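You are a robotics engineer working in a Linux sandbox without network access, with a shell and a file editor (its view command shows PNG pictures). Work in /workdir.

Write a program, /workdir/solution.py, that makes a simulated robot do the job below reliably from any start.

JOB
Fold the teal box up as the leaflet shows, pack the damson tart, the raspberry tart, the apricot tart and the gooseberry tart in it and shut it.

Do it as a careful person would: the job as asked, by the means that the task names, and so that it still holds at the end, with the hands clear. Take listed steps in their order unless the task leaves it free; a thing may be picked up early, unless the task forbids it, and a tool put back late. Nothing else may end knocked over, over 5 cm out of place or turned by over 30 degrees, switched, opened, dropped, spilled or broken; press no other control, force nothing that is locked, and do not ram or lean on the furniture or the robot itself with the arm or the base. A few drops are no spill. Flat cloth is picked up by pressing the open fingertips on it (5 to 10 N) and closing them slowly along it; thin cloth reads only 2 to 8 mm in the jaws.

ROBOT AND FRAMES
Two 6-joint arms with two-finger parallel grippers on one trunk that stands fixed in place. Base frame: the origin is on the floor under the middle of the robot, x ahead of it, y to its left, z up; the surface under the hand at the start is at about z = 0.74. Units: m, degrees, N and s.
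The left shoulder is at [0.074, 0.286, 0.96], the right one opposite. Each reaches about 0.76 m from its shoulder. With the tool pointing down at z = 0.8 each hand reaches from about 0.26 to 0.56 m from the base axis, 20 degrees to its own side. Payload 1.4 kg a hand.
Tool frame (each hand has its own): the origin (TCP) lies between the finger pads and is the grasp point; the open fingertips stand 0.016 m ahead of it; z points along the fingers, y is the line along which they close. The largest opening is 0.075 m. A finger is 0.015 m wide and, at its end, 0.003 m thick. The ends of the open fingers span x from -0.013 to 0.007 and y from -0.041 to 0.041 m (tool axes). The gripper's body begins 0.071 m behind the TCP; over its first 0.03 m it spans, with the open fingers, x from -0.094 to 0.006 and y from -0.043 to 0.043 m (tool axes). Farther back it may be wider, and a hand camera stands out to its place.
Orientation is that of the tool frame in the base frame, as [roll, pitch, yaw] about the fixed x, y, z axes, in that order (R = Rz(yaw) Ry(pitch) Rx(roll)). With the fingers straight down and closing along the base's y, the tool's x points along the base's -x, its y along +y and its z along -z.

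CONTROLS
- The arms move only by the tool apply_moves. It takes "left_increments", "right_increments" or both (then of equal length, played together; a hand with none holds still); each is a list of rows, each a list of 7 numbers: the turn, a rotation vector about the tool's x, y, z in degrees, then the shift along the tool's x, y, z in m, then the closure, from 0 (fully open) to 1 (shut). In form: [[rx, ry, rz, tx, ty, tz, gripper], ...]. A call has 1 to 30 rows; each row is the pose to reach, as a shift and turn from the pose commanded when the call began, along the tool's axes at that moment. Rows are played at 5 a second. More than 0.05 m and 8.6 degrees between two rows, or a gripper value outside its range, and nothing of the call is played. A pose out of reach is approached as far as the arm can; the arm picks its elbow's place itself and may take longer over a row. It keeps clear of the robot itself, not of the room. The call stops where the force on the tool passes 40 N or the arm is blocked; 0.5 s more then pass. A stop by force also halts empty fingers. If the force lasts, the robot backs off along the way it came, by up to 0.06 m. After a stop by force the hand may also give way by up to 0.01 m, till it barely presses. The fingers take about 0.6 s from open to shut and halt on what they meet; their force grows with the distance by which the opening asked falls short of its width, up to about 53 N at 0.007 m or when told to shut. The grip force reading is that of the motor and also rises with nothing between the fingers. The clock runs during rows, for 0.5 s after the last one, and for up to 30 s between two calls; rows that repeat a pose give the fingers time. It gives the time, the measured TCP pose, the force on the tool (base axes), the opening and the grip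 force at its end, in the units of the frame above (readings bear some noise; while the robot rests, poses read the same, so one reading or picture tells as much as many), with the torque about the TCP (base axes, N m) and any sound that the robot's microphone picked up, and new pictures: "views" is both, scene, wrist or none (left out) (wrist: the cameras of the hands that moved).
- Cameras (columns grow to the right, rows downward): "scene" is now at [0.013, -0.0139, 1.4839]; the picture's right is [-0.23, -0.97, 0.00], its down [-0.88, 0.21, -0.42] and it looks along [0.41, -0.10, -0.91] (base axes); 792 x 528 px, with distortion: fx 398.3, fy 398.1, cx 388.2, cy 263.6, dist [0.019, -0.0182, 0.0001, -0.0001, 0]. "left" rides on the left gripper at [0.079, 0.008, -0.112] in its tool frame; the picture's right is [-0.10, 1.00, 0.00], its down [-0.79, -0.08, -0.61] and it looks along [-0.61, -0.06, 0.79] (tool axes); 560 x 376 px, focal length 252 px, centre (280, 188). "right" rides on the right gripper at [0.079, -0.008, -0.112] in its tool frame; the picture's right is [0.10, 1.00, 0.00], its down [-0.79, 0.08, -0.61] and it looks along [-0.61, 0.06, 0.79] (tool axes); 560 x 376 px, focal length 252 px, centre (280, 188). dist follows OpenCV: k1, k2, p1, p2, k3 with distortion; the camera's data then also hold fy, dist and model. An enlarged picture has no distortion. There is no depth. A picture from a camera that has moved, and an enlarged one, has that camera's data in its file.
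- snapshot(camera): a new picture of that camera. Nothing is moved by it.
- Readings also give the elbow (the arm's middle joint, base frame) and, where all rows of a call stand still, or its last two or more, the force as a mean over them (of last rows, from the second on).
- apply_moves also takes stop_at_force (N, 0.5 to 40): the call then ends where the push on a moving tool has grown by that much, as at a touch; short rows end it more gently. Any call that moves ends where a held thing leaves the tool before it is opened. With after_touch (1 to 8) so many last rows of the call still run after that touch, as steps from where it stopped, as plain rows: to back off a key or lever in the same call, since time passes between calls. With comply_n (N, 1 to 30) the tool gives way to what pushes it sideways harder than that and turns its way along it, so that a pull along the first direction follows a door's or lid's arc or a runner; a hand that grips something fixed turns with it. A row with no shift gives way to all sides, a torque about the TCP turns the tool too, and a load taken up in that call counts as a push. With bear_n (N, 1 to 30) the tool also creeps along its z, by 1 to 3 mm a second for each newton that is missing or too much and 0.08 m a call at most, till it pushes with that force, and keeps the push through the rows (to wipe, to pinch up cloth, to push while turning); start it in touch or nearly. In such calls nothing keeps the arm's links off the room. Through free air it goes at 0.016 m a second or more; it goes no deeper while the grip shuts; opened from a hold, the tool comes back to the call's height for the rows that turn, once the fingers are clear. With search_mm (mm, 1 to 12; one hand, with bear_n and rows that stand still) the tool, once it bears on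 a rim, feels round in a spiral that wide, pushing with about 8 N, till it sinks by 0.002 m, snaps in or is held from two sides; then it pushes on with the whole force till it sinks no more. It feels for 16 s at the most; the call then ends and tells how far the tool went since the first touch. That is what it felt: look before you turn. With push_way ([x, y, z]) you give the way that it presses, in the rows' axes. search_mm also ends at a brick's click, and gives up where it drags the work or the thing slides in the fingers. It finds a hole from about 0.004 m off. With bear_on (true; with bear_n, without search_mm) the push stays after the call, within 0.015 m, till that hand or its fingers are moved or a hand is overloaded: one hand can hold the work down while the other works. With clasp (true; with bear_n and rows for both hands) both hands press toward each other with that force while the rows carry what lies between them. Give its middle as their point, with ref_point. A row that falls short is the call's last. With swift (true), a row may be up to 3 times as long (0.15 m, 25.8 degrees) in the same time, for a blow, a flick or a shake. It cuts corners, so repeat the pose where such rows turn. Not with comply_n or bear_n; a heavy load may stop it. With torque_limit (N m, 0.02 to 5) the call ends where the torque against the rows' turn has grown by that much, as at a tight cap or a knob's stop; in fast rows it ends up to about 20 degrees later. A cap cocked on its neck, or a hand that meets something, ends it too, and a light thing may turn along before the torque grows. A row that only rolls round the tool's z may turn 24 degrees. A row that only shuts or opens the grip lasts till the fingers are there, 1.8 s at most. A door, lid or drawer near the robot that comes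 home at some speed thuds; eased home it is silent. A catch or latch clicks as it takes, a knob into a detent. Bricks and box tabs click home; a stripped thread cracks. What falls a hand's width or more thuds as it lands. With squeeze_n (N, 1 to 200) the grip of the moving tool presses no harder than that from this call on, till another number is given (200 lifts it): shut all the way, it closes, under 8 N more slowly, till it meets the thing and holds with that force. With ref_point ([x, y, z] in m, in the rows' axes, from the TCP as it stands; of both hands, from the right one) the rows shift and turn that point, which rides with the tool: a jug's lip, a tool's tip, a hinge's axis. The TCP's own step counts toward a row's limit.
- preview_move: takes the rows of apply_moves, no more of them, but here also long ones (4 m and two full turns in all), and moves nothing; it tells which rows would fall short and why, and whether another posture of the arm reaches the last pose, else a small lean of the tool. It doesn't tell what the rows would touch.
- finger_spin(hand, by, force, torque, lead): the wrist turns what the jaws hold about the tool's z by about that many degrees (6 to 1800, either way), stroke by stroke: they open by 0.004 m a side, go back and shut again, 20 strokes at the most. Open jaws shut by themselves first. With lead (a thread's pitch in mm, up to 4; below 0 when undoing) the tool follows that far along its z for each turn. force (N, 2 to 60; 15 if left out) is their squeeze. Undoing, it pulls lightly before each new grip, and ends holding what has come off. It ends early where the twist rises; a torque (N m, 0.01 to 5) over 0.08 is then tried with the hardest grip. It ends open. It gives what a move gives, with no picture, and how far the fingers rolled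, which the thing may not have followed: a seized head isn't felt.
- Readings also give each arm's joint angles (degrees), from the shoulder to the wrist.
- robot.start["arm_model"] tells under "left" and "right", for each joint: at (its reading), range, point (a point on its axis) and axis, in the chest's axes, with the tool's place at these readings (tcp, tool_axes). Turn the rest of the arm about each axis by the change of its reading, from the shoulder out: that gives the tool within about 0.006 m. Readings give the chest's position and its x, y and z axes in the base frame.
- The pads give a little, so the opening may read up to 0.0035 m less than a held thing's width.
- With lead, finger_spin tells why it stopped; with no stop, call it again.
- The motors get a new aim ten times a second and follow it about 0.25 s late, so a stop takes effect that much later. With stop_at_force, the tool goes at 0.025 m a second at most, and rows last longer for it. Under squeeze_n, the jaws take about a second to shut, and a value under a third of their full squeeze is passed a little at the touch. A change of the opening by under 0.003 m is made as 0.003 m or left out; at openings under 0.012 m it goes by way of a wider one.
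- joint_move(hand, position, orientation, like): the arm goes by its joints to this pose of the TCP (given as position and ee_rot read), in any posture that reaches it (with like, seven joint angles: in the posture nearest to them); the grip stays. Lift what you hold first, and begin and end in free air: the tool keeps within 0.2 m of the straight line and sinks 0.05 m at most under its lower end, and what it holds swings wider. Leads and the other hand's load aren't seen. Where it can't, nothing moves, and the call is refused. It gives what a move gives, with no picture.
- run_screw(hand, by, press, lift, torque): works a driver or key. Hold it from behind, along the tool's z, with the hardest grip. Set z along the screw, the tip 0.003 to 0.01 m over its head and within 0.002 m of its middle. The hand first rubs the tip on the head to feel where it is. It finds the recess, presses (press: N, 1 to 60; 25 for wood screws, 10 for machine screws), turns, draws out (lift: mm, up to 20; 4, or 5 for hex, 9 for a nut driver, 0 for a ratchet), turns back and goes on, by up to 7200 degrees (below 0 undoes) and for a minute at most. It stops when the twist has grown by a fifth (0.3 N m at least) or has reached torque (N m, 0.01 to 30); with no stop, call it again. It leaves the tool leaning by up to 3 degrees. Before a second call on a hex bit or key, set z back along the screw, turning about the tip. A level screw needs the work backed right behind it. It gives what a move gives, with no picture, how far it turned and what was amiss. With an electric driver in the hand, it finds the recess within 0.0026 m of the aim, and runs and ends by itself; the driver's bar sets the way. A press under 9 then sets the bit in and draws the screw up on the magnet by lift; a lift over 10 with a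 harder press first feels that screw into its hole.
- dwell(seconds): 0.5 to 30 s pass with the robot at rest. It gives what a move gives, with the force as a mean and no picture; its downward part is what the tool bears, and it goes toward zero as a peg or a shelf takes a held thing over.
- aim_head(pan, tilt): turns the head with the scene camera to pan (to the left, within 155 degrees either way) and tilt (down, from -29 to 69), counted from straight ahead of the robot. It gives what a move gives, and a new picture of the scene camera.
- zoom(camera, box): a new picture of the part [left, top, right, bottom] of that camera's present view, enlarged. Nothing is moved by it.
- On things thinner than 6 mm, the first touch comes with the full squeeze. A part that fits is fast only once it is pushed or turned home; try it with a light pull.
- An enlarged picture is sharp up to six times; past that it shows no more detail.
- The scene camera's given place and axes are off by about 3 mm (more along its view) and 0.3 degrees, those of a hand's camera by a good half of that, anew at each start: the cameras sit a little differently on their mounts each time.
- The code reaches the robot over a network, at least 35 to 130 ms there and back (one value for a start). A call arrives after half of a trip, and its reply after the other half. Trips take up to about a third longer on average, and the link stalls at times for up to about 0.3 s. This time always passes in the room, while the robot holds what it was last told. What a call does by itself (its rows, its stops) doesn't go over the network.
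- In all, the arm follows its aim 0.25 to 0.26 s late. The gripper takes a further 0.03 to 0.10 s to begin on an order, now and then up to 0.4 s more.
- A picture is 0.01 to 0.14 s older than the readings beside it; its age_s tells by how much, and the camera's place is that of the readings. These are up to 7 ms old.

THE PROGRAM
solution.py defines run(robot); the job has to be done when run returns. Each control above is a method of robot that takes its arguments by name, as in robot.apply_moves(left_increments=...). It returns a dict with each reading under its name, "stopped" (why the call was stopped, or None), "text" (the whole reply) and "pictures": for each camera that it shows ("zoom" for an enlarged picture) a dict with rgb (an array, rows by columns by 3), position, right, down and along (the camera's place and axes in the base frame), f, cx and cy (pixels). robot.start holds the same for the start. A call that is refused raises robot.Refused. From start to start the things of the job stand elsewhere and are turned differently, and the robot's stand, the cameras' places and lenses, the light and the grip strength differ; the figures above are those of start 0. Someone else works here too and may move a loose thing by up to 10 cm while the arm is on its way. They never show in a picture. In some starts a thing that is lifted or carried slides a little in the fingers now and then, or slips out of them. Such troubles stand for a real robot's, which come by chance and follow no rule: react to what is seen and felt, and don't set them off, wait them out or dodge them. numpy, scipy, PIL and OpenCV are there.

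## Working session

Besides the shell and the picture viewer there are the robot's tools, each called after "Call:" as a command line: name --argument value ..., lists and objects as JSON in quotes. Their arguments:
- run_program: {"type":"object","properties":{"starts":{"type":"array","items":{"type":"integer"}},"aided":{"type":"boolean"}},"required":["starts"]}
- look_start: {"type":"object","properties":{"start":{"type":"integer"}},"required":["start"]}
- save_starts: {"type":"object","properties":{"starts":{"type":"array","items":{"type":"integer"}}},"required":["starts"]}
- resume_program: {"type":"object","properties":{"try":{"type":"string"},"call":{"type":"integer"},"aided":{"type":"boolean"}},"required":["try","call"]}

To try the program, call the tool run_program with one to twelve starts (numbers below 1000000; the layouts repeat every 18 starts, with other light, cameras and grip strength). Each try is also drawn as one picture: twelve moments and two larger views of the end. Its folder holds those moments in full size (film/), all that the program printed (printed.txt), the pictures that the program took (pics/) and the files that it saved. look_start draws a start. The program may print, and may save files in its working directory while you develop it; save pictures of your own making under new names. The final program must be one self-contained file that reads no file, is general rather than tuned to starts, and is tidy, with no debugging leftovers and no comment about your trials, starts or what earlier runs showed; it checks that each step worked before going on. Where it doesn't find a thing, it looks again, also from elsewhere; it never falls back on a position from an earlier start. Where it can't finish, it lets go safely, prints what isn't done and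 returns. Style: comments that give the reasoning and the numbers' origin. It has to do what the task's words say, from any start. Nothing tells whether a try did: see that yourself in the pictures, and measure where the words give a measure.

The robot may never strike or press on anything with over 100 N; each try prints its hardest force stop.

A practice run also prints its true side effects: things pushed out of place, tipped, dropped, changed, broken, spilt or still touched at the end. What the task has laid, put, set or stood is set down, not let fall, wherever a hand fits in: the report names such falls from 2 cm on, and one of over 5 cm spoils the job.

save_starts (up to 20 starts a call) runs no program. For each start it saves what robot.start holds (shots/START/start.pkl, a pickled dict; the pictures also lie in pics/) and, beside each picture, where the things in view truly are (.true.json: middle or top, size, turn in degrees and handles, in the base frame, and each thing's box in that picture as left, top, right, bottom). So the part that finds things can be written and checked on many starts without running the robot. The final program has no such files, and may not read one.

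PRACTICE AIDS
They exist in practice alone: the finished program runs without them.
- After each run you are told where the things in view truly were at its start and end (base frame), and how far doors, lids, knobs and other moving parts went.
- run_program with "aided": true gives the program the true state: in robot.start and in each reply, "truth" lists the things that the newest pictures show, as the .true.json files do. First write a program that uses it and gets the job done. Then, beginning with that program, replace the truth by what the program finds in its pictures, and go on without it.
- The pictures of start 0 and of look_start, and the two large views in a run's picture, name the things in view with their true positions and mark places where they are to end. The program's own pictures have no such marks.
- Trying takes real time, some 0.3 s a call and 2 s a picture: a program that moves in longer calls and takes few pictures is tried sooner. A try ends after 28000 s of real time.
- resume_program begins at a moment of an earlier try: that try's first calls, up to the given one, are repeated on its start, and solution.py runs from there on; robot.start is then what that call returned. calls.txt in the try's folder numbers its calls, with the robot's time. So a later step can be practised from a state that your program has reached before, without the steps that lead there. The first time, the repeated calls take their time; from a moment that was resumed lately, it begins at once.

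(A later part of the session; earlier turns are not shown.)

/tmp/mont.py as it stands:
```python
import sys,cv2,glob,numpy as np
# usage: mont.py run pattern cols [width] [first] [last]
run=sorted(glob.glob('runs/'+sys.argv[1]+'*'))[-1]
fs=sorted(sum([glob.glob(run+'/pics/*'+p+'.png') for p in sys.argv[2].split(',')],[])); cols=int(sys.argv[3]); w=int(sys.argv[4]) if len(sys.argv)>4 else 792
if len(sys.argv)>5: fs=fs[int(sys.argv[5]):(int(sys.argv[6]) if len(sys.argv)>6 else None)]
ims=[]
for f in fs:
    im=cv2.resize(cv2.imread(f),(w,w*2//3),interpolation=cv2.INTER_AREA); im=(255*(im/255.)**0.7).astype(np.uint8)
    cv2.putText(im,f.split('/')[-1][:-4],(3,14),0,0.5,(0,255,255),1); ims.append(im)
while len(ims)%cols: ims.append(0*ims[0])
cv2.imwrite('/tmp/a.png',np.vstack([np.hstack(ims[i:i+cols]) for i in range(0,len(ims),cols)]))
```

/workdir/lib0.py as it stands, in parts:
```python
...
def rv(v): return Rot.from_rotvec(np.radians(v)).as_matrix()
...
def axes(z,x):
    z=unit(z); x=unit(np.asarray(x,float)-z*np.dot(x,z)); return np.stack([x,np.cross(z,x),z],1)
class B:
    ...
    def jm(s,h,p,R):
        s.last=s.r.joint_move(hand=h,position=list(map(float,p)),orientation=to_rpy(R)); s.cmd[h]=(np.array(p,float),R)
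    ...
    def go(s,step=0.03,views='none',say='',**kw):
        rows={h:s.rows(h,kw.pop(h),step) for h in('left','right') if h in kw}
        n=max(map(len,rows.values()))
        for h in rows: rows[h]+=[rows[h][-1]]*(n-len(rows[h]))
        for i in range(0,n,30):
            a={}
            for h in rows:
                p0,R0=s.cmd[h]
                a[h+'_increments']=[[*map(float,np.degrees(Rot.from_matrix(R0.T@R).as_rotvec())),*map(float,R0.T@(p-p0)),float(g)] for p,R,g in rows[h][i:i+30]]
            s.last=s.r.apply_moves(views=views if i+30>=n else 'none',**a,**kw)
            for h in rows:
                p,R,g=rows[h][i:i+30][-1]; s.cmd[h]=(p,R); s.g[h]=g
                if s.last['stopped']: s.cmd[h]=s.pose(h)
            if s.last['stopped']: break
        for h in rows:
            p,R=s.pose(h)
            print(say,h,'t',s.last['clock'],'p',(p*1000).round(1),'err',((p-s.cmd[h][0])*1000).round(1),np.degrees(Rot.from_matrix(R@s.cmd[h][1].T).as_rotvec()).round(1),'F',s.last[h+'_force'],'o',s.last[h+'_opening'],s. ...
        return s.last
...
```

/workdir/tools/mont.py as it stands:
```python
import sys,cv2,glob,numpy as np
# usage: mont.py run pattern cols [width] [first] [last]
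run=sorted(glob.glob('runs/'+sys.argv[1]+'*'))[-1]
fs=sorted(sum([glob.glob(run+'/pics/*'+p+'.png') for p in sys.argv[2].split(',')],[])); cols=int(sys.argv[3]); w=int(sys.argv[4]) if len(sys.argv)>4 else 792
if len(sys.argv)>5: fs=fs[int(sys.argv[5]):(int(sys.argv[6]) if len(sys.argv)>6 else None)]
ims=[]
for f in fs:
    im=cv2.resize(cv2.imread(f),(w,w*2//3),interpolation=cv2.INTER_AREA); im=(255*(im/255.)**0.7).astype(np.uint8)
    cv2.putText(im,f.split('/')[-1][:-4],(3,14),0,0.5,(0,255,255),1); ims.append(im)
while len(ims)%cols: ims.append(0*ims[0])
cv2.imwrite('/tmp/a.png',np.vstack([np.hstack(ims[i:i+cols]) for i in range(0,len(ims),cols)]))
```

Call:
resume_program --try "003_start2" --call 2 --aided true

```text
start 2: the program ran to its end; ended at 23 s after 17 calls; force stops 3, the hardest at 50 N; side effects: none; picture: runs/006_start2/film.png
truly, at the start (base frame, m): teal box middle [0.435, 0.058, 0.741], turned 6.0 degrees; damson tart middle [0.435, -0.321, 0.761], turned -39.0 degrees; teal box inside top [0.435, 0.06, 0.743], turned 6.0 degrees; raspberry tart middle [0.501, -0.374, 0.761], turned -16.0 degrees; apricot tart middle [0.492, -0.251, 0.761], turned 7.0 degrees; gooseberry tart middle [0.557, -0.304, 0.761], turned 30.0 degrees; teal box left side middle [0.33, 0.048, 0.741], turned to 0.0 degrees (shut 90.0, open 0.0); teal box left front ear middle [0.341, -0.064, 0.741], turned to -0.0 degrees (shut 90.0, open 0.0); teal box left back ear middle [0.319, 0.158, 0.741], turned to 0.0 degrees (shut 90.0, open 0.0); teal box front wall middle [0.446, -0.052, 0.741], turned to -0.0 degrees (shut 90.0, open 0.0); teal box back wall middle [0.424, 0.169, 0.741], turned to -0.0 degrees (shut 90.0, open 0.0); cooling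 board middle [0.496, -0.312, 0.746], turned -39.0 degrees; teal box wall top middle [0.448, -0.079, 0.741], turned to -0.0 degrees (shut 90.0, open 0.0); teal box inner wall middle [0.451, -0.106, 0.741], turned to 0.0 degrees (shut 90.0, open 0.0); teal box left lid wing middle [0.319, 0.268, 0.741], turned to 0.0 degrees (shut 90.0, open 0.0); teal box right side middle [0.54, 0.069, 0.741], turned to 0.0 degrees (shut 90.0, open 0.0)
truly, at the end (base frame, m): teal box middle [0.438, 0.061, 0.742], turned 6.0 degrees; teal box inside top [0.437, 0.062, 0.743], turned 6.0 degrees; teal box left side middle [0.332, 0.05, 0.742], turned to 0.0 degrees (shut 90.0, open 0.0); teal box right side middle [0.543, 0.071, 0.742], turned to 0.0 degrees (shut 90.0, open 0.0); teal box left back ear middle [0.322, 0.16, 0.742], turned to 0.0 degrees (shut 90.0, open 0.0); teal box front wall middle [0.449, -0.05, 0.742], turned to 0.0 degrees (shut 90.0, open 0.0); teal box wall top middle [0.452, -0.077, 0.742], turned to -0.0 degrees (shut 90.0, open 0.0); teal box right front ear middle [0.554, -0.041, 0.742], turned to 0.0 degrees (shut 90.0, open 0.0); teal box back wall middle [0.426, 0.171, 0.742], turned to 0.0 degrees (shut 90.0, open 0.0); teal box left front ear middle [0.344, -0.062, 0.742], turned to 0.0 degrees (shut 90.0, open 0.0); teal box inner wall middle [0.454, -0.104, 0.742], turned to -0.0 degrees (shut 90.0, open 0.0); teal box right back ear middle [0.531, 0.181, 0.742], turned to 0.0 degrees (shut 90.0, open 0.0); teal box left lid wing middle [0.32, 0.269, 0.742], turned to 0.0 degrees (shut 90.0, open 0.0); teal box lid middle [0.416, 0.276, 0.742], turned to -0.0 degrees (shut 90.0, open 0.0); teal box right lid wing middle [0.511, 0.288, 0.742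], turned to 0.0 degrees (shut 90.0, open 0.0); teal box lid flap middle [0.406, 0.376, 0.741], turned to 0.0 degrees (shut 90.0, open 0.0)
truly, parts that move: teal box left side turns from 90 (shut) to 0 (open) degrees: 0 at the start, 0 to 0 on the way, 0 at the end; teal box left front ear turns from 90 (shut) to 0 (open) degrees: -0 at the start, -0 to -0 on the way, 0 at the end; teal box left back ear turns from 90 (shut) to 0 (open) degrees: 0 at the start, 0 to 0 on the way, 0 at the end; teal box front wall turns from 90 (shut) to 0 (open) degrees: -0 at the start, -0 to -0 on the way, 0 at the end; teal box back wall turns from 90 (shut) to 0 (open) degrees: -0 at the start, -0 to -0 on the way, 0 at the end; teal box wall top turns from 90 (shut) to 0 (open) degrees: -0 at the start, -0 to -0 on the way, -0 at the end; teal box inner wall turns from 90 (shut) to 0 (open) degrees: 0 at the start, 0 to 0 on the way, -0 at the end; teal box left lid wing turns from 90 (shut) to 0 (open) degrees: 0 at the start, 0 to 0 on the way, 0 at the end
.2, 0.1, 1.3] o 0.0  
 left t 13.9 p [320.8  65.  783. ] err [ 0.3 -0.5  1.7] [-0.  -0.1  0.2] F [-0.9, -0.3, 1.8] o 0.0749  
 right t 13.9 p [465.2  26.6 769.2] err [-0.2 -0.2 -0.2] [ 0.   0.2 -0.1] F [1.4, 1.5, 0.7] o 0.0  
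 left t 15.2 p [319.9  65.1 779.4] err [-0.6 -0.4  1.1] [ 0.1 -0.   0. ] F [0.3, 0.3, 1.8] o 0.0749  
 right t 15.2 p [465.1  27.2 765.4] err [-0.3  0.4 -1. ] [-0.   0.2 -0.1] F [-3.1, -2.4, 1.0] o 0.0  
 left t 16.4 p [319.4  65.  776.7] err [-1.1 -0.5  1.4] [ 0.2 -0.1  0.1] F [-2.3, 3.5, 5.2] o 0.0749  
 right t 16.4 p [465.7  26.9 763.2] err [ 0.3  0.1 -0.2] [-0.   0.2 -0.1] F [-2.2, -1.4, 1.5] o 0.0  
 left t 17.6 p [319.8  66.1 775.9] err [-0.7  0.6  3.6] [ 0.7 -0.3  0.2] F [-5.4, 2.9, 16.9] o 0.0749  
 right t 17.6 p [466.5  26.  761.2] err [ 1.1 -0.8  0.8] [ 0.   0.1 -0.1] F [0.0, 0.9, 2.0] o 0.0  
 left t 18.9 p [319.8  66.7 775. ] err [-0.7  1.2  5.7] [ 0.7 -0.3  0.2] F [-7.3, 4.0, 26.7] o 0.0746  
 right t 18.9 p [465.4  25.9 758.1] err [-0.  -0.9  0.7] [ 0.   0.1 -0.1] F [-0.2, 0.3, 1.4] o 0.0  
 left t 20.2 p [318.8  68.3 771.6] err [-1.7  2.8  5.3] [ 1.1 -0.1  0.1] F [-8.4, 1.8, 33.0] o 0.0746  
 right t 20.2 p [465.8  26.4 755.9] err [ 0.4 -0.4  1.5] [ 0.   0.1 -0. ] F [-1.9, -1.1, 1.5] o 0.0  
 left t 21.2 p [319.6  66.6 775.8] err [0. 0. 0.] [0. 0. 0.] F [-6.1, 3.5, 20.2] o 0.0746 stopped in row 2 (left hand): the force on the tool passed its limit at 45 N (the readings are from after the stop); the commanded pose is now the measured one 
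 right t 21.2 p [467.9  27.9 756.1] err [0. 0. 0.] [0. 0. 0.] F [2.0, 1.3, 0.6] o 0.0 stopped in row 2 (left hand): the force on the tool passed its limit at 45 N (the readings are from after the stop); the commanded pose is now the measured one 
 left t 22.2 p [319.8  65.9 776.4] err [0. 0. 0.] [0. 0. 0.] F [-2.6, -1.3, 9.5] o 0.0749 stopped in row 2 (left hand): the force on the tool passed its limit at 49 N (the readings are from after the stop); the commanded pose is now the measured one 
 right t 22.2 p [467.9  29.6 756.1] err [0. 0. 0.] [0. 0. 0.] F [-1.6, -0.9, 1.1] o 0.0 stopped in row 2 (left hand): the force on the tool passed its limit at 49 N (the readings are from after the stop); the commanded pose is now the measured one 
 left t 23.2 p [319.8  65.9 776.3] err [0. 0. 0.] [0. 0. 0.] F [-2.1, -0.4, 10.5] o 0.0749 stopped in row 1 (left hand): the force on the tool passed its limit at 50 N (the readings are from after the stop); the commanded pose is now the measured one
```

```bash
cd /workdir; cat runs/006*/printed.txt; python3 tools/mont.py 006 zoom,left,right 3 600
```

```text
(array([ 35.8,  48.8,  92.7,   3.8,  75.2, -20.2]), 69.15712333449267) [[ 0.   0.9  0.4]
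 [ 1.   0.1 -0.2]
 [-0.3  0.4 -0.9]]
(array([ 51.5,  23.7, 136.1,  -7.8, 100.7, -39.2]), 38.852862813434484)
 left t 10.0 p [320.4  65.2 793. ] err [-0.1 -0.3  1.7] [-0.1 -0.2  0.2] F [-0.9, 1.2, 2.9] o 0.0749  
 right t 10.0 p [465.7  28.6 780. ] err [0.3 1.8 0.6] [0.1 0.  0.1] F [-1.2, -0.7, 2.3] o 0.0  
 left t 11.5 p [320.4  65.2 788.4] err [-0.1 -0.3  1.1] [ 0.1 -0.   0.1] F [-0.1, -0.3, 2.1] o 0.0749  
 right t 11.5 p [465.2  27.6 776.2] err [-0.2  0.8  0.8] [0.  0.2 0. ] F [-0.2, 1.3, 0.3] o 0.0  
 left t 12.7 p [321.3  65.5 785.9] err [ 0.8 -0.   1.6] [ 0.1 -0.1  0.3] F [-1.5, -0.2, 1.5] o 0.0749  
 right t 12.7 p [465.5  27.7 772.4] err [0.1 0.9 0. ] [-0.   0.2 -0.1] F [-2.2, 0.1, 1.3] o 0.0  
 left t 13.9 p [320.8  65.  783. ] err [ 0.3 -0.5  1.7] [-0.  -0.1  0.2] F [-0.9, -0.3, 1.8] o 0.0749  
 right t 13.9 p [465.2  26.6 769.2] err [-0.2 -0.2 -0.2] [ 0.   0.2 -0.1] F [1.4, 1.5, 0.7] o 0.0  
 left t 15.2 p [319.9  65.1 779.4] err [-0.6 -0.4  1.1] [ 0.1 -0.   0. ] F [0.3, 0.3, 1.8] o 0.0749  
 right t 15.2 p [465.1  27.2 765.4] err [-0.3  0.4 -1. ] [-0.   0.2 -0.1] F [-3.1, -2.4, 1.0] o 0.0  
 left t 16.4 p [319.4  65.  776.7] err [-1.1 -0.5  1.4] [ 0.2 -0.1  0.1] F [-2.3, 3.5, 5.2] o 0.0749  
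 right t 16.4 p [465.7  26.9 763.2] err [ 0.3  0.1 -0.2] [-0.   0.2 -0.1] F [-2.2, -1.4, 1.5] o 0.0  
 left t 17.6 p [319.8  66.1 775.9] err [-0.7  0.6  3.6] [ 0.7 -0.3  0.2] F [-5.4, 2.9, 16.9] o 0.0749  
 right t 17.6 p [466.5  26.  761.2] err [ 1.1 -0.8  0.8] [ 0.   0.1 -0.1] F [0.0, 0.9, 2.0] o 0.0  
 left t 18.9 p [319.8  66.7 775. ] err [-0.7  1.2  5.7] [ 0.7 -0.3  0.2] F [-7.3, 4.0, 26.7] o 0.0746  
 right t 18.9 p [465.4  25.9 758.1] err [-0.  -0.9  0.7] [ 0.   0.1 -0.1] F [-0.2, 0.3, 1.4] o 0.0  
 left t 20.2 p [318.8  68.3 771.6] err [-1.7  2.8  5.3] [ 1.1 -0.1  0.1] F [-8.4, 1.8, 33.0] o 0.0746  
 right t 20.2 p [465.8  26.4 755.9] err [ 0.4 -0.4  1.5] [ 0.   0.1 -0. ] F [-1.9, -1.1, 1.5] o 0.0  
 left t 21.2 p [319.6  66.6 775.8] err [0. 0. 0.] [0. 0. 0.] F [-6.1, 3.5, 20.2] o 0.0746 stopped in row 2 (left hand): the force on the tool passed its limit at 45 N (the readings are from after the stop); the commanded pose is now the measured one 
 right t 21.2 p [467.9  27.9 756.1] err [0. 0. 0.] [0. 0. 0.] F [2.0, 1.3, 0.6] o 0.0 stopped in row 2 (left hand): the force on the tool passed its limit at 45 N (the readings are from after the stop); the commanded pose is now the measured one 
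 left t 22.2 p [319.8  65.9 776.4] err [0. 0. 0.] [0. 0. 0.] F [-2.6, -1.3, 9.5] o 0.0749 stopped in row 2 (left hand): the force on the tool passed its limit at 49 N (the readings are from after the stop); the commanded pose is now the measured one 
 right t 22.2 p [467.9  29.6 756.1] err [0. 0. 0.] [0. 0. 0.] F [-1.6, -0.9, 1.1] o 0.0 stopped in row 2 (left hand): the force on the tool passed its limit at 49 N (the readings are from after the stop); the commanded pose is now the measured one 
 left t 23.2 p [319.8  65.9 776.3] err [0. 0. 0.] [0. 0. 0.] F [-2.1, -0.4, 10.5] o 0.0749 stopped in row 1 (left hand): the force on the tool passed its limit at 50 N (the readings are from after the stop); the commanded pose is now the measured one 
```

View /tmp/a.png

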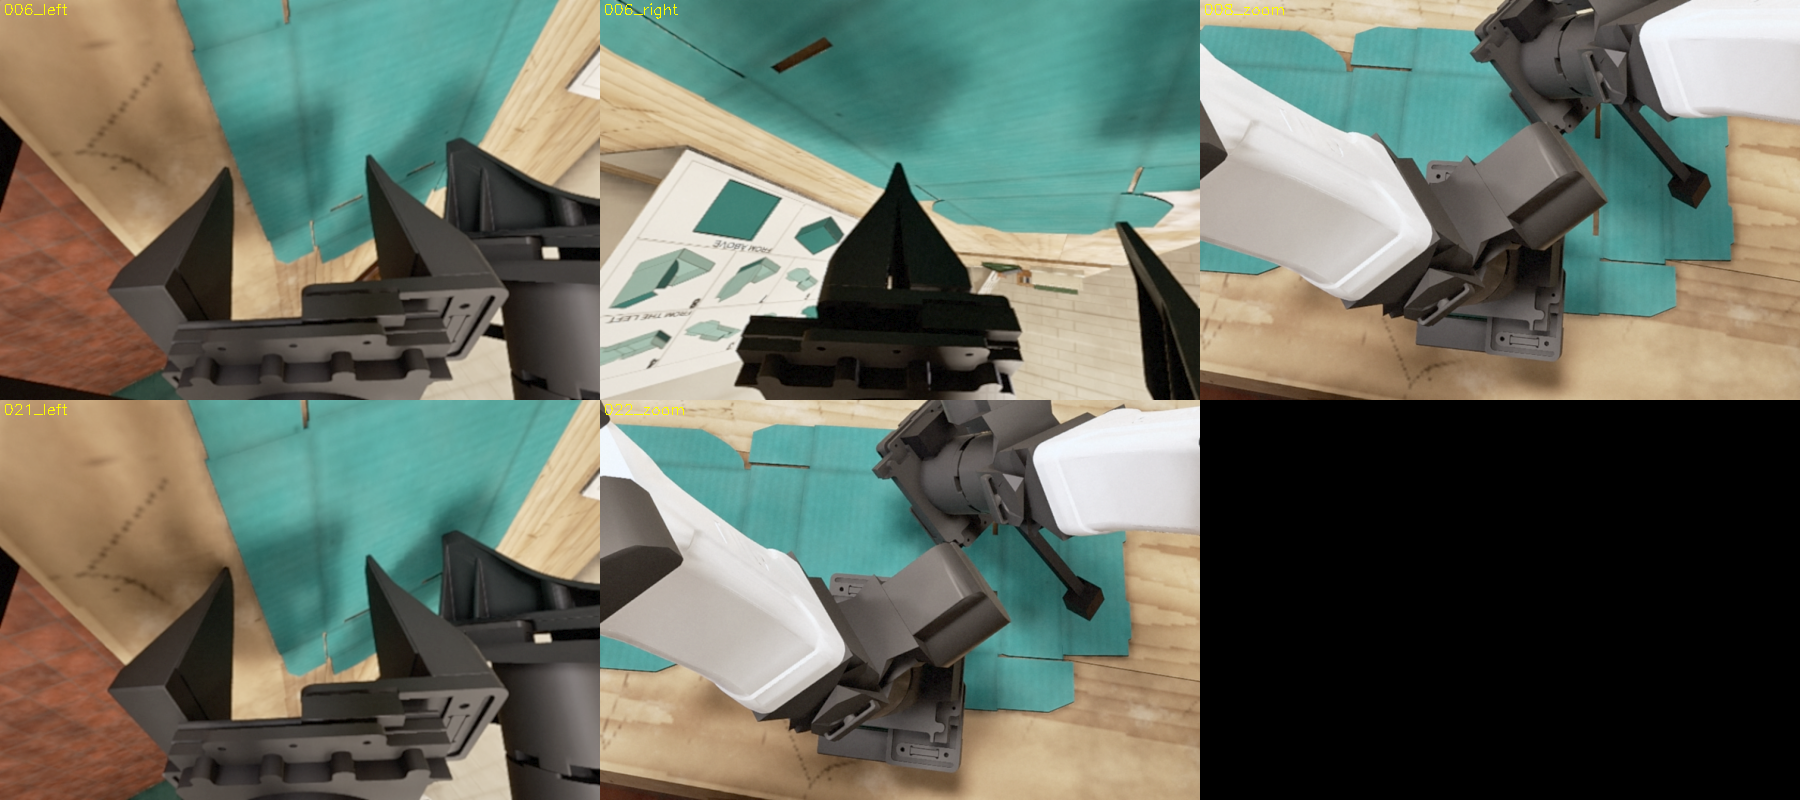

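```bash
cd /workdir; cat > exp0.py <<'E'
np.set_printoptions(precision=1,suppress=True)
C=np.array([0.435,0.058,0.74]); RB=rv([0,0,5.7])
def W(x,y,z): return C+RB@np.array([x,y,z])/1000
def D(x,y,z): return RB@np.array([x,y,z])/1000
def tcp(tip,R,off): return tip-R@np.array(off)/1000
up=np.array([0,0,1.])
def nz(r): print('   ',' '.join('%s=%.0f'%(t['name'][9:].replace(' ','_'),t['now']) for t in r.get('truth',[]) if abs(t.get('now',0))>0.5),[(t['centre'],t['yaw'],t['tilt']) for t in r.get('truth',[]) if t['name']=='teal box'])
E
cat > exp.py <<'E'
def run(robot):
    b=B(robot)
    pr,Rr=b.cmd['right']; pl,Rl=b.cmd['left']
    # holder further off
    b.go(right=[(pr+D(25,-25,0),Rr,1)])
    pr=b.cmd['right'][0]
    b.go(right=[(pr,Rr,1)]*10,bear_n=10,bear_on=True); print(b.last['text'][:300])
    for k in range(1,8):
        nz(b.go(left=[(pl+D(2*k+3,0,0),Rl,0)]*2))
    p=b.cmd['left'][0]
    for k in range(1,8):
        nz(b.go(left=[(p+D(0.3*k*k,0,3*k),Rl,0)]*2,views='wrist' if k in(1,4,7) else 'none'))
    print('.'*1500)
E
cat lib0.py exp0.py exp.py > solution.py
```

```text
(no output)
```

Call:
resume_program --try "006_start2" --call 12 --aided true

```text
start 2: the program ran to its end; ended at 35 s after 16 calls; force stops 0; side effects: sr box is still touched; picture: runs/007_start2/film.png
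truly, at the start (base frame, m): teal box middle [0.435, 0.058, 0.741], turned 6.0 degrees; damson tart middle [0.435, -0.321, 0.761], turned -39.0 degrees; teal box inside top [0.435, 0.06, 0.743], turned 6.0 degrees; raspberry tart middle [0.501, -0.374, 0.761], turned -16.0 degrees; apricot tart middle [0.492, -0.251, 0.761], turned 7.0 degrees; gooseberry tart middle [0.557, -0.304, 0.761], turned 30.0 degrees; teal box left side middle [0.33, 0.048, 0.741], turned to 0.0 degrees (shut 90.0, open 0.0); teal box left front ear middle [0.341, -0.064, 0.741], turned to -0.0 degrees (shut 90.0, open 0.0); teal box left back ear middle [0.319, 0.158, 0.741], turned to 0.0 degrees (shut 90.0, open 0.0); teal box front wall middle [0.446, -0.052, 0.741], turned to -0.0 degrees (shut 90.0, open 0.0); teal box back wall middle [0.424, 0.169, 0.741], turned to -0.0 degrees (shut 90.0, open 0.0); cooling board middle [0.496, -0.312, 0.746], turned -39.0 degrees; teal box wall top middle [0.448, -0.079, 0.741], turned to -0.0 degrees (shut 90.0, open 0.0); teal box inner wall middle [0.451, -0.106, 0.741], turned to 0.0 degrees (shut 90.0, open 0.0); teal box left lid wing middle [0.319, 0.268, 0.741], turned to 0.0 degrees (shut 90.0, open 0.0); teal box right side middle [0.54, 0.069, 0.741], turned to 0.0 degrees (shut 90.0, open 0.0)
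truly, at the end (base frame, m): teal box middle [0.453, 0.076, 0.741], turned 7.0 degrees; teal box inside top [0.452, 0.077, 0.743], turned 7.0 degrees; gooseberry tart middle [0.557, -0.304, 0.761], turned 30.0 degrees; teal box left side middle [0.348, 0.062, 0.742], turned to 0.0 degrees (shut 90.0, open 0.0); teal box right side middle [0.557, 0.089, 0.742], turned to 0.0 degrees (shut 90.0, open 0.0); teal box right front ear middle [0.572, -0.022, 0.742], turned to 0.0 degrees (shut 90.0, open 0.0); teal box front wall middle [0.467, -0.034, 0.742], turned to 0.0 degrees (shut 90.0, open 0.0); teal box wall top middle [0.47, -0.061, 0.742], turned to -0.0 degrees (shut 90.0, open 0.0); teal box left back ear middle [0.334, 0.171, 0.742], turned to 0.0 degrees (shut 90.0, open 0.0); teal box inner wall middle [0.474, -0.088, 0.742], turned to -0.0 degrees (shut 90.0, open 0.0); teal box left front ear middle [0.363, -0.05, 0.742], turned to 0.0 degrees (shut 90.0, open 0.0); teal box back wall middle [0.438, 0.185, 0.741], turned to 0.0 degrees (shut 90.0, open 0.0); teal box right back ear middle [0.543, 0.198, 0.742], turned to 0.0 degrees (shut 90.0, open 0.0); teal box left lid wing middle [0.33, 0.281, 0.742], turned to 0.0 degrees (shut 90.0, open 0.0); teal box lid middle [0.425, 0.29, 0.742], turned to -0.0 degrees (shut 90.0, open 0.0); teal box right lid wing middle [0.519, 0.305, 0.742], turned to 0.0 degrees (shut 90.0, open 0.0)
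truly, parts that move: teal box left side turns from 90 (shut) to 0 (open) degrees: 0 at the start, 0 to 0 on the way, 0 at the end; teal box left front ear turns from 90 (shut) to 0 (open) degrees: -0 at the start, -0 to -0 on the way, 0 at the end; teal box left back ear turns from 90 (shut) to 0 (open) degrees: 0 at the start, 0 to 0 on the way, 0 at the end; teal box front wall turns from 90 (shut) to 0 (open) degrees: -0 at the start, -0 to -0 on the way, 0 at the end; teal box back wall turns from 90 (shut) to 0 (open) degrees: -0 at the start, -0 to -0 on the way, 0 at the end; teal box wall top turns from 90 (shut) to 0 (open) degrees: -0 at the start, -0 to -0 on the way, -0 at the end; teal box inner wall turns from 90 (shut) to 0 (open) degrees: 0 at the start, 0 to 0 on the way, -0 at the end; teal box left lid wing turns from 90 (shut) to 0 (open) degrees: 0 at the start, 0 to 0 on the way, 0 at the end
8.8 p [324.7  67.7 774.4] err [-11.9   0.9  -5.3] [-0.2  3.6  0. ] F [-10.4, 1.4, 12.1] o 0.0749  
     [([0.452, 0.075, 0.741], 7.0, 0)]
 left t 29.8 p [336.   67.9 779.7] err [-1.5  1.  -3. ] [-0.2  0.8  0.3] F [-1.0, 0.4, 0.6] o 0.0749  
     [([0.453, 0.075, 0.741], 7.0, 0)]
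 left t 30.9 p [338.7  66.7 783.1] err [-0.3 -0.4 -2.6] [-0.4  0.3  0.1] F [-1.3, -0.3, -1.1] o 0.0749  
     [([0.453, 0.075, 0.741], 7.0, 0)]
 left t 31.9 p [340.8  67.1 786.2] err [-0.3 -0.2 -2.5] [-0.3  0.3  0.1] F [-0.4, -0.1, -2.4] o 0.0749  
     [([0.453, 0.076, 0.741], 7.0, 0)]
 left t 32.9 p [343.8  66.7 790.1] err [ 0.  -0.8 -1.6] [-0.3  0.1  0.1] F [-1.4, -1.2, -2.7] o 0.0749  
     [([0.453, 0.076, 0.741], 7.0, 0)]
 left t 34.0 p [347.5  67.5 793.7] err [ 0.4 -0.4 -1. ] [-0.2  0.   0.2] F [0.3, -0.6, -3.5] o 0.0749  
     [([0.453, 0.076, 0.741], 7.0, 0)]
 left t 35.0 p [351.5  67.4 796.2] err [ 0.6 -0.8 -1.5] [-0.1 -0.1  0.2] F [-0.1, -0.8, -1.6] o 0.0749  
     [([0.453, 0.076, 0.741], 7.0, 0)]
............................................................................................................................................................................................................................................................................................................................................................................................................................................................................................................................................................................................................................................................................................................................................................................................................................................................................................................................................................................................................................................................................................................................................................................................................................................................................................................................................................................................................................................................................................................................................................
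```

```bash
cd /workdir; cat runs/007*/printed.txt | grep -v '\.\.\.\.'; python3 tools/mont.py 007 zoom,left,right 3 500
```

```text
 right t 17.4 p [494.2   1.7 763.2] err [ 0.9 -2.7 -0.1] [ 0.1 -0.2 -0.1] F [-7.7, -4.3, 3.1] o 0.0  
 right t 20.1 p [504.8  15.  754.1] err [11.5 10.6 -9.2] [ 0.8 -1.4  0.3] F [-5.2, -3.7, 9.8] o 0.0  
clock: 20.1
left_position: [0.3195, 0.0651, 0.7767]
left_ee_rot: [153.9, 14.9, 88.5]
left_force: [-2.3, 2.8, 4.8]
left_mean force: [-1.92, 2.97, 4.63]
left_wrist_torque: [0.11, 0.15, 0.01]
left_opening: 0.0749
left_gripper_force: 0.1
left_joint angles: [51.9, 22.6, 0.0, 135.9, -6.3, 101.0, -39.0]
le
 left t 21.1 p [321.7  66.7 776.3] err [-2.7  1.1 -0.4] [0.1 0.9 0.1] F [-4.8, 2.3, 7.6] o 0.0749  
     [([0.445, 0.068, 0.742], 7.0, 0)]
 left t 22.1 p [322.1  67.  776. ] err [-4.3  1.2 -0.7] [0.1 1.2 0.1] F [-6.9, 2.2, 10.1] o 0.0749  
     [([0.446, 0.069, 0.741], 7.0, 0)]
 left t 23.2 p [322.1  67.  775.1] err [-6.3  1.  -1.6] [0.2 1.5 0.1] F [-7.1, 2.3, 14.4] o 0.0749  
     [([0.448, 0.071, 0.741], 7.0, 0)]
 left t 24.2 p [322.6  67.4 774.6] err [-7.7  1.2 -2.1] [0.2 1.9 0.1] F [-9.9, 2.7, 19.4] o 0.0749  
     [([0.448, 0.071, 0.741], 7.0, 0)]
 left t 25.2 p [323.4  67.6 774.5] err [-8.9  1.2 -2.2] [0.  2.4 0.1] F [-10.0, 2.8, 17.9] o 0.0749  
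     [([0.449, 0.072, 0.741], 7.0, 0)]
 left t 26.3 p [324.   67.9 774.1] err [-10.3   1.3  -2.6] [-0.1  3.  -0. ] F [-11.1, 2.1, 19.7] o 0.0749  
     [([0.45, 0.073, 0.741], 7.0, 0)]
 left t 27.3 p [324.5  68.2 773.6] err [-11.8   1.4  -3.1] [-0.2  3.6  0. ] F [-11.6, 2.2, 21.6] o 0.0749  
     [([0.45, 0.073, 0.741], 7.0, 0)]
 left t 28.8 p [324.7  67.7 774.4] err [-11.9   0.9  -5.3] [-0.2  3.6  0. ] F [-10.4, 1.4, 12.1] o 0.0749  
     [([0.452, 0.075, 0.741], 7.0, 0)]
 left t 29.8 p [336.   67.9 779.7] err [-1.5  1.  -3. ] [-0.2  0.8  0.3] F [-1.0, 0.4, 0.6] o 0.0749  
     [([0.453, 0.075, 0.741], 7.0, 0)]
 left t 30.9 p [338.7  66.7 783.1] err [-0.3 -0.4 -2.6] [-0.4  0.3  0.1] F [-1.3, -0.3, -1.1] o 0.0749  
     [([0.453, 0.075, 0.741], 7.0, 0)]
 left t 31.9 p [340.8  67.1 786.2] err [-0.3 -0.2 -2.5] [-0.3  0.3  0.1] F [-0.4, -0.1, -2.4] o 0.0749  
     [([0.453, 0.076, 0.741], 7.0, 0)]
 left t 32.9 p [343.8  66.7 790.1] err [ 0.  -0.8 -1.6] [-0.3  0.1  0.1] F [-1.4, -1.2, -2.7] o 0.0749  
     [([0.453, 0.076, 0.741], 7.0, 0)]
 left t 34.0 p [347.5  67.5 793.7] err [ 0.4 -0.4 -1. ] [-0.2  0.   0.2] F [0.3, -0.6, -3.5] o 0.0749  
     [([0.453, 0.076, 0.741], 7.0, 0)]
 left t 35.0 p [351.5  67.4 796.2] err [ 0.6 -0.8 -1.5] [-0.1 -0.1  0.2] F [-0.1, -0.8, -1.6] o 0.0749  
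     [([0.453, 0.076, 0.741], 7.0, 0)]
```

View /tmp/a.png

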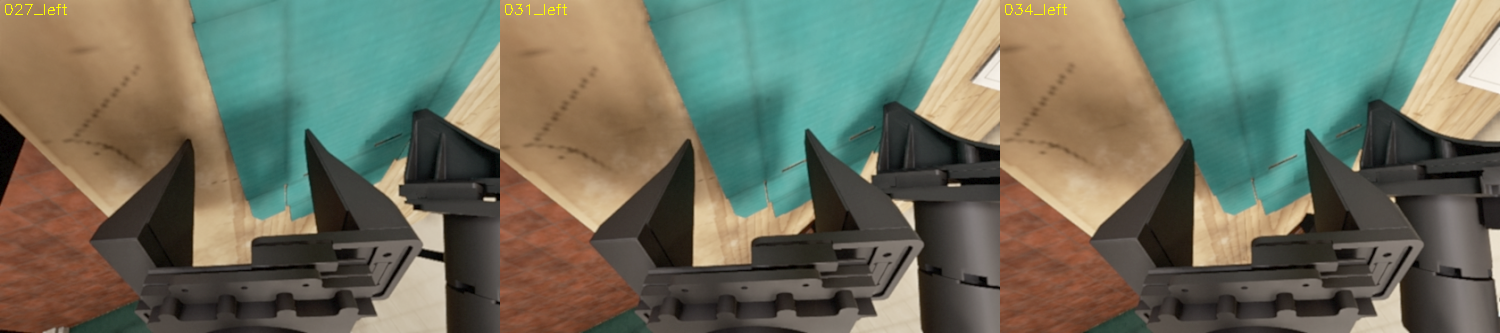

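```bash
cd /workdir; cat >> exp0.py <<'E'
def touch(b,h,depth=0.03,f=4):
    p,R=b.cmd[h]
    b.go(**{h:[(p-depth*up,R)]},step=0.002,stop_at_force=f)
    return b.cmd[h][0]
E
sed -i "s/s.last\['stopped'\] or ''/(s.last['stopped'] or '')[:70]/" lib0.py
cat > exp.py <<'E'
def run(robot):
    b=B(robot)
    c=robot.aim_head(pan=10,tilt=60)['pictures']['scene']
    Rr=axes(RB@[0.35,0.5,-0.8],[0,0,-1])
    pr=tcp(W(45,-45,3),Rr,[6,0,16])
    Rl=RB@rv([0,-10,0])@axes([0,-0.3,-1],[0,1,0])
    sy=-1 if Rl[:,1]@RB[:,0]>0 else 1
    off=[6,sy*37.5,16]
    pl=tcp(W(-138,20,0),Rl,off)
    b.jm('left',pl+0.1*up,Rl); b.jm('right',pr+0.1*up,Rr)
    b.go(left=[(pl+0.015*up,Rl,0)],right=[(pr+0.012*up,Rr,1)])
    p=touch(b,'right'); 
    b.go(right=[(p-0.002*up,Rr)]*2)
    pl=touch(b,'left')
    b.go(left=[(pl,Rl)],views='wrist')
    for k in range(1,6):
        nz(b.go(left=[(pl+D(3*k+3,0,0),Rl,0)]*2,views='wrist' if k in(3,5) else 'none'))
    p=b.cmd['left'][0]
    for k in range(1,6):
        nz(b.go(left=[(p+D(0.3*k*k,0,4*k),Rl,0)]*2,views='wrist' if k in(1,3,5) else 'none'))
E
cat lib0.py exp0.py exp.py > solution.py
```

```text
(no output)
```

Call:
resume_program --try "003_start2" --call 2 --aided true

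```text
start 2: the program ran to its end; ended at 25 s after 18 calls; force stops 0; side effects: none; picture: runs/008_start2/film.png
truly, at the start (base frame, m): teal box middle [0.435, 0.058, 0.741], turned 6.0 degrees; damson tart middle [0.435, -0.321, 0.761], turned -39.0 degrees; teal box inside top [0.435, 0.06, 0.743], turned 6.0 degrees; raspberry tart middle [0.501, -0.374, 0.761], turned -16.0 degrees; apricot tart middle [0.492, -0.251, 0.761], turned 7.0 degrees; gooseberry tart middle [0.557, -0.304, 0.761], turned 30.0 degrees; teal box left side middle [0.33, 0.048, 0.741], turned to 0.0 degrees (shut 90.0, open 0.0); teal box left front ear middle [0.341, -0.064, 0.741], turned to -0.0 degrees (shut 90.0, open 0.0); teal box left back ear middle [0.319, 0.158, 0.741], turned to 0.0 degrees (shut 90.0, open 0.0); teal box front wall middle [0.446, -0.052, 0.741], turned to -0.0 degrees (shut 90.0, open 0.0); teal box back wall middle [0.424, 0.169, 0.741], turned to -0.0 degrees (shut 90.0, open 0.0); cooling board middle [0.496, -0.312, 0.746], turned -39.0 degrees; teal box wall top middle [0.448, -0.079, 0.741], turned to -0.0 degrees (shut 90.0, open 0.0); teal box inner wall middle [0.451, -0.106, 0.741], turned to 0.0 degrees (shut 90.0, open 0.0); teal box left lid wing middle [0.319, 0.268, 0.741], turned to 0.0 degrees (shut 90.0, open 0.0); teal box right side middle [0.54, 0.069, 0.741], turned to 0.0 degrees (shut 90.0, open 0.0)
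truly, at the end (base frame, m): teal box middle [0.435, 0.058, 0.741], turned 6.0 degrees; teal box inside top [0.435, 0.06, 0.743], turned 6.0 degrees; apricot tart middle [0.492, -0.251, 0.761], turned 7.0 degrees; teal box left side middle [0.33, 0.048, 0.741], turned to 0.0 degrees (shut 90.0, open 0.0); teal box right side middle [0.54, 0.069, 0.741], turned to 0.0 degrees (shut 90.0, open 0.0); teal box front wall middle [0.446, -0.052, 0.741], turned to -0.0 degrees (shut 90.0, open 0.0); teal box right front ear middle [0.551, -0.043, 0.741], turned to -0.0 degrees (shut 90.0, open 0.0); teal box left back ear middle [0.319, 0.158, 0.741], turned to 0.0 degrees (shut 90.0, open 0.0); teal box wall top middle [0.448, -0.079, 0.741], turned to -0.0 degrees (shut 90.0, open 0.0); teal box back wall middle [0.424, 0.169, 0.741], turned to -0.0 degrees (shut 90.0, open 0.0); teal box inner wall middle [0.451, -0.106, 0.741], turned to 0.0 degrees (shut 90.0, open 0.0); teal box left front ear middle [0.341, -0.064, 0.741], turned to -0.0 degrees (shut 90.0, open 0.0); teal box right back ear middle [0.529, 0.178, 0.741], turned to 0.0 degrees (shut 90.0, open 0.0); teal box left lid wing middle [0.319, 0.268, 0.741], turned to 0.0 degrees (shut 90.0, open 0.0); teal box lid middle [0.414, 0.274, 0.741], turned to 0.0 degrees (shut 90.0, open 0.0); teal box right lid wing middle [0.509, 0.286, 0.741], turned to 0.0 degrees (shut 90.0, open 0.0)
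truly, parts that move: teal box left side turns from 90 (shut) to 0 (open) degrees: 0 at the start, 0 to 0 on the way, 0 at the end; teal box left front ear turns from 90 (shut) to 0 (open) degrees: -0 at the start, -0 to -0 on the way, -0 at the end; teal box left back ear turns from 90 (shut) to 0 (open) degrees: 0 at the start, 0 to 0 on the way, 0 at the end; teal box front wall turns from 90 (shut) to 0 (open) degrees: -0 at the start, -0 to -0 on the way, -0 at the end; teal box back wall turns from 90 (shut) to 0 (open) degrees: -0 at the start, -0 to -0 on the way, -0 at the end; teal box wall top turns from 90 (shut) to 0 (open) degrees: -0 at the start, -0 to -0 on the way, -0 at the end; teal box inner wall turns from 90 (shut) to 0 (open) degrees: 0 at the start, 0 to 0 on the way, 0 at the end; teal box left lid wing turns from 90 (shut) to 0 (open) degrees: 0 at the start, 0 to 0 on the way, 0 at the end
 left t 9.9 p [329.7  67.1 780.1] err [0.1 0.7 1.8] [0.2 0.  0.3] F [-1.2, 0.6, 2.3] o 0.0749  
 right t 9.9 p [482.2  15.3 772.1] err [0.4 1.9 0.7] [ 0.2  0.2 -0.1] F [-2.0, -1.5, 2.3] o 0.0  
 right t 11.0 p [482.4  15.3 770.9] err [0. 0. 0.] [0. 0. 0.] F [0.7, 1.0, -1.3] o 0.0 stopped in row 2 (right hand): the force on the tool changed by as muc 
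 right t 12.1 p [482.1  14.7 769.7] err [-0.3 -0.6  0.8] [-0.2 -0.2  0.2] F [0.2, 0.1, 1.0] o 0.0  
 left t 13.3 p [329.8  67.8 778.4] err [0. 0. 0.] [0. 0. 0.] F [0.8, -2.2, -1.2] o 0.0749 stopped in row 3 (left hand): the force on the tool changed by as much 
 left t 14.1 p [329.9  67.2 778.3] err [ 0.1 -0.6 -0.1] [0.2 0.  0.3] F [-1.5, 1.6, 0.6] o 0.0749  
 left t 15.2 p [335.9  67.4 778.9] err [ 0.1 -1.   0.5] [ 0.1 -0.2  0.3] F [-1.3, 1.1, 0.1] o 0.0749  
     [([0.435, 0.058, 0.741], 6.0, 0)]
 left t 16.2 p [338.9  67.6 779.3] err [ 0.1 -1.1  0.9] [ 0.1 -0.1  0.4] F [-2.1, 0.8, 1.4] o 0.0749  
     [([0.435, 0.058, 0.741], 6.0, 0)]
 left t 17.2 p [341.8  67.9 779.1] err [ 0.1 -1.1  0.7] [ 0.1 -0.1  0.4] F [-2.3, 1.1, 0.0] o 0.0749  
     [([0.435, 0.058, 0.741], 6.0, 0)]
 left t 18.3 p [345.2  68.  778.6] err [ 0.5 -1.3  0.2] [ 0.1 -0.2  0.3] F [-2.5, 1.9, 0.7] o 0.0749  
     [([0.435, 0.058, 0.741], 6.0, 0)]
 left t 19.3 p [348.   67.9 778.5] err [ 0.3 -1.7  0.1] [ 0.1 -0.2  0.4] F [-3.4, 1.8, 1.1] o 0.0749  
     [([0.435, 0.058, 0.741], 6.0, 0)]
 left t 20.4 p [348.3  68.  781.4] err [ 0.3 -1.6 -1. ] [0.  0.  0.1] F [2.4, -2.5, -1.3] o 0.0749  
     [([0.435, 0.058, 0.741], 6.0, 0)]
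 left t 21.4 p [349.4  67.8 785.4] err [ 0.5 -1.9 -1. ] [0.  0.  0.1] F [0.8, -0.5, -2.3] o 0.0749  
     [([0.435, 0.058, 0.741], 6.0, 0)]
 left t 22.5 p [351.2  68.2 789.7] err [ 0.8 -1.7 -0.7] [ 0.  -0.1  0.2] F [-0.3, -0.1, -1.9] o 0.0749  
     [([0.435, 0.058, 0.741], 6.0, 0)]
 left t 23.5 p [352.4  68.7 794.1] err [-0.1 -1.4 -0.3] [ 0.  -0.1  0.3] F [1.1, -1.8, -2.3] o 0.0749  
     [([0.435, 0.058, 0.741], 6.0, 0)]
 left t 24.6 p [354.9  68.7 797.4] err [-0.3 -1.6 -1. ] [ 0.  -0.1  0.3] F [-0.3, -1.7, -2.2] o 0.0749  
     [([0.435, 0.058, 0.741], 6.0, 0)]
```

```bash
cd /workdir; cat runs/008*/printed.txt | head -16; python3 tools/mont.py 008 zoom,left,right 3 500
```

```text
 left t 9.9 p [329.7  67.1 780.1] err [0.1 0.7 1.8] [0.2 0.  0.3] F [-1.2, 0.6, 2.3] o 0.0749  
 right t 9.9 p [482.2  15.3 772.1] err [0.4 1.9 0.7] [ 0.2  0.2 -0.1] F [-2.0, -1.5, 2.3] o 0.0  
 right t 11.0 p [482.4  15.3 770.9] err [0. 0. 0.] [0. 0. 0.] F [0.7, 1.0, -1.3] o 0.0 stopped in row 2 (right hand): the force on the tool changed by as muc 
 right t 12.1 p [482.1  14.7 769.7] err [-0.3 -0.6  0.8] [-0.2 -0.2  0.2] F [0.2, 0.1, 1.0] o 0.0  
 left t 13.3 p [329.8  67.8 778.4] err [0. 0. 0.] [0. 0. 0.] F [0.8, -2.2, -1.2] o 0.0749 stopped in row 3 (left hand): the force on the tool changed by as much 
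 left t 14.1 p [329.9  67.2 778.3] err [ 0.1 -0.6 -0.1] [0.2 0.  0.3] F [-1.5, 1.6, 0.6] o 0.0749  
 left t 15.2 p [335.9  67.4 778.9] err [ 0.1 -1.   0.5] [ 0.1 -0.2  0.3] F [-1.3, 1.1, 0.1] o 0.0749  
     [([0.435, 0.058, 0.741], 6.0, 0)]
 left t 16.2 p [338.9  67.6 779.3] err [ 0.1 -1.1  0.9] [ 0.1 -0.1  0.4] F [-2.1, 0.8, 1.4] o 0.0749  
     [([0.435, 0.058, 0.741], 6.0, 0)]
 left t 17.2 p [341.8  67.9 779.1] err [ 0.1 -1.1  0.7] [ 0.1 -0.1  0.4] F [-2.3, 1.1, 0.0] o 0.0749  
     [([0.435, 0.058, 0.741], 6.0, 0)]
 left t 18.3 p [345.2  68.  778.6] err [ 0.5 -1.3  0.2] [ 0.1 -0.2  0.3] F [-2.5, 1.9, 0.7] o 0.0749  
     [([0.435, 0.058, 0.741], 6.0, 0)]
 left t 19.3 p [348.   67.9 778.5] err [ 0.3 -1.7  0.1] [ 0.1 -0.2  0.4] F [-3.4, 1.8, 1.1] o 0.0749  
     [([0.435, 0.058, 0.741], 6.0, 0)]
```

View /tmp/a.png

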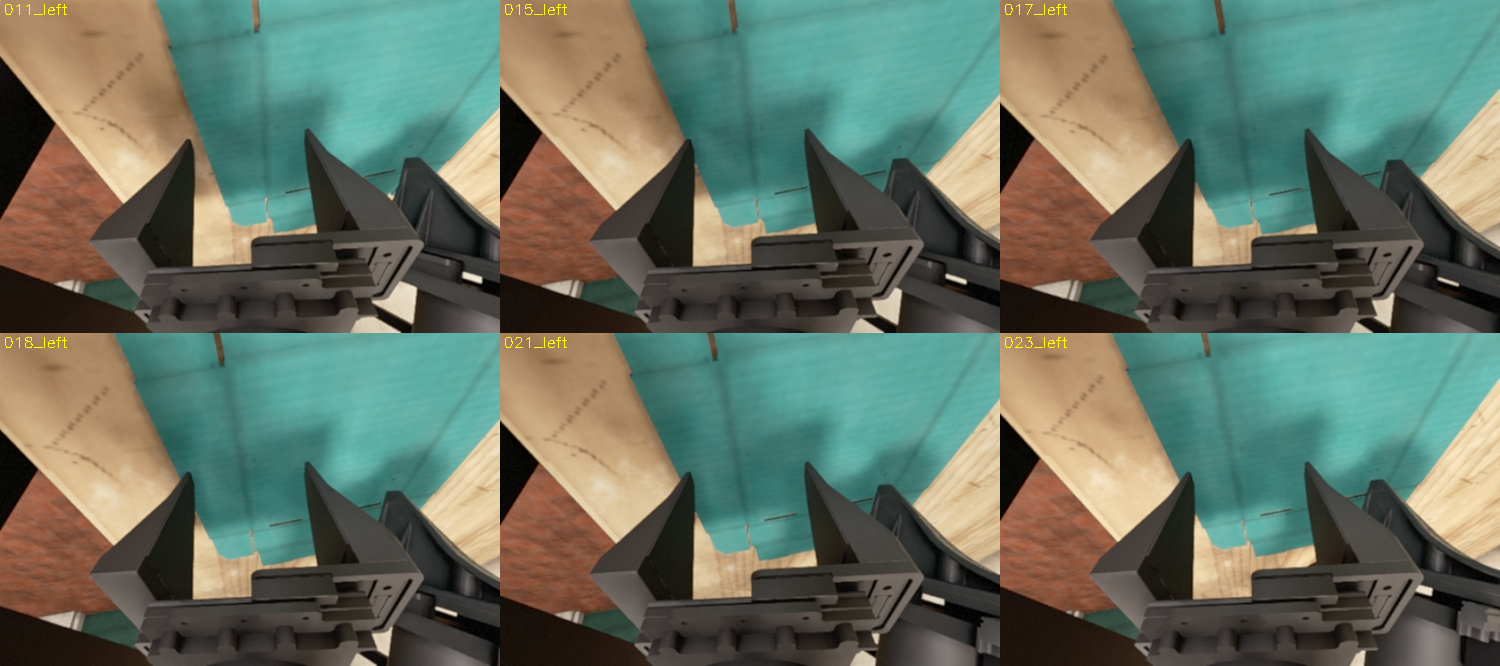

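```bash
cd /workdir; cat > exp.py <<'E'
def run(robot):
    b=B(robot)
    Rr=b.cmd['right'][1]; Rl=b.cmd['left'][1]
    p=touch(b,'right',f=10); print(b.last['stopped'])
    b.go(right=[(p-0.001*up,Rr)]*2)
    pl=touch(b,'left',f=10)
    b.go(left=[(pl,Rl)],views='wrist')
    for k in range(1,6):
        nz(b.go(left=[(pl+D(3*k+3,0,0),Rl,0)]*2,views='wrist' if k in(3,5) else 'none'))
    p=b.cmd['left'][0]
    for k in range(1,6):
        nz(b.go(left=[(p+D(0.3*k*k,0,4*k),Rl,0)]*2,views='wrist' if k in(1,3,5) else 'none'))
E
cat lib0.py exp0.py exp.py > solution.py; head -12 runs/008*/calls.txt
```

```text
1 2.1 s joint_move
2 3.5 s joint_move
3 4.8 s aim_head
4 6.8 s joint_move
5 8.7 s joint_move
6 9.9 s apply_moves
7 11.0 s apply_moves
8 12.1 s apply_moves
9 13.3 s apply_moves
10 14.1 s apply_moves
11 15.2 s apply_moves
12 16.2 s apply_moves
```

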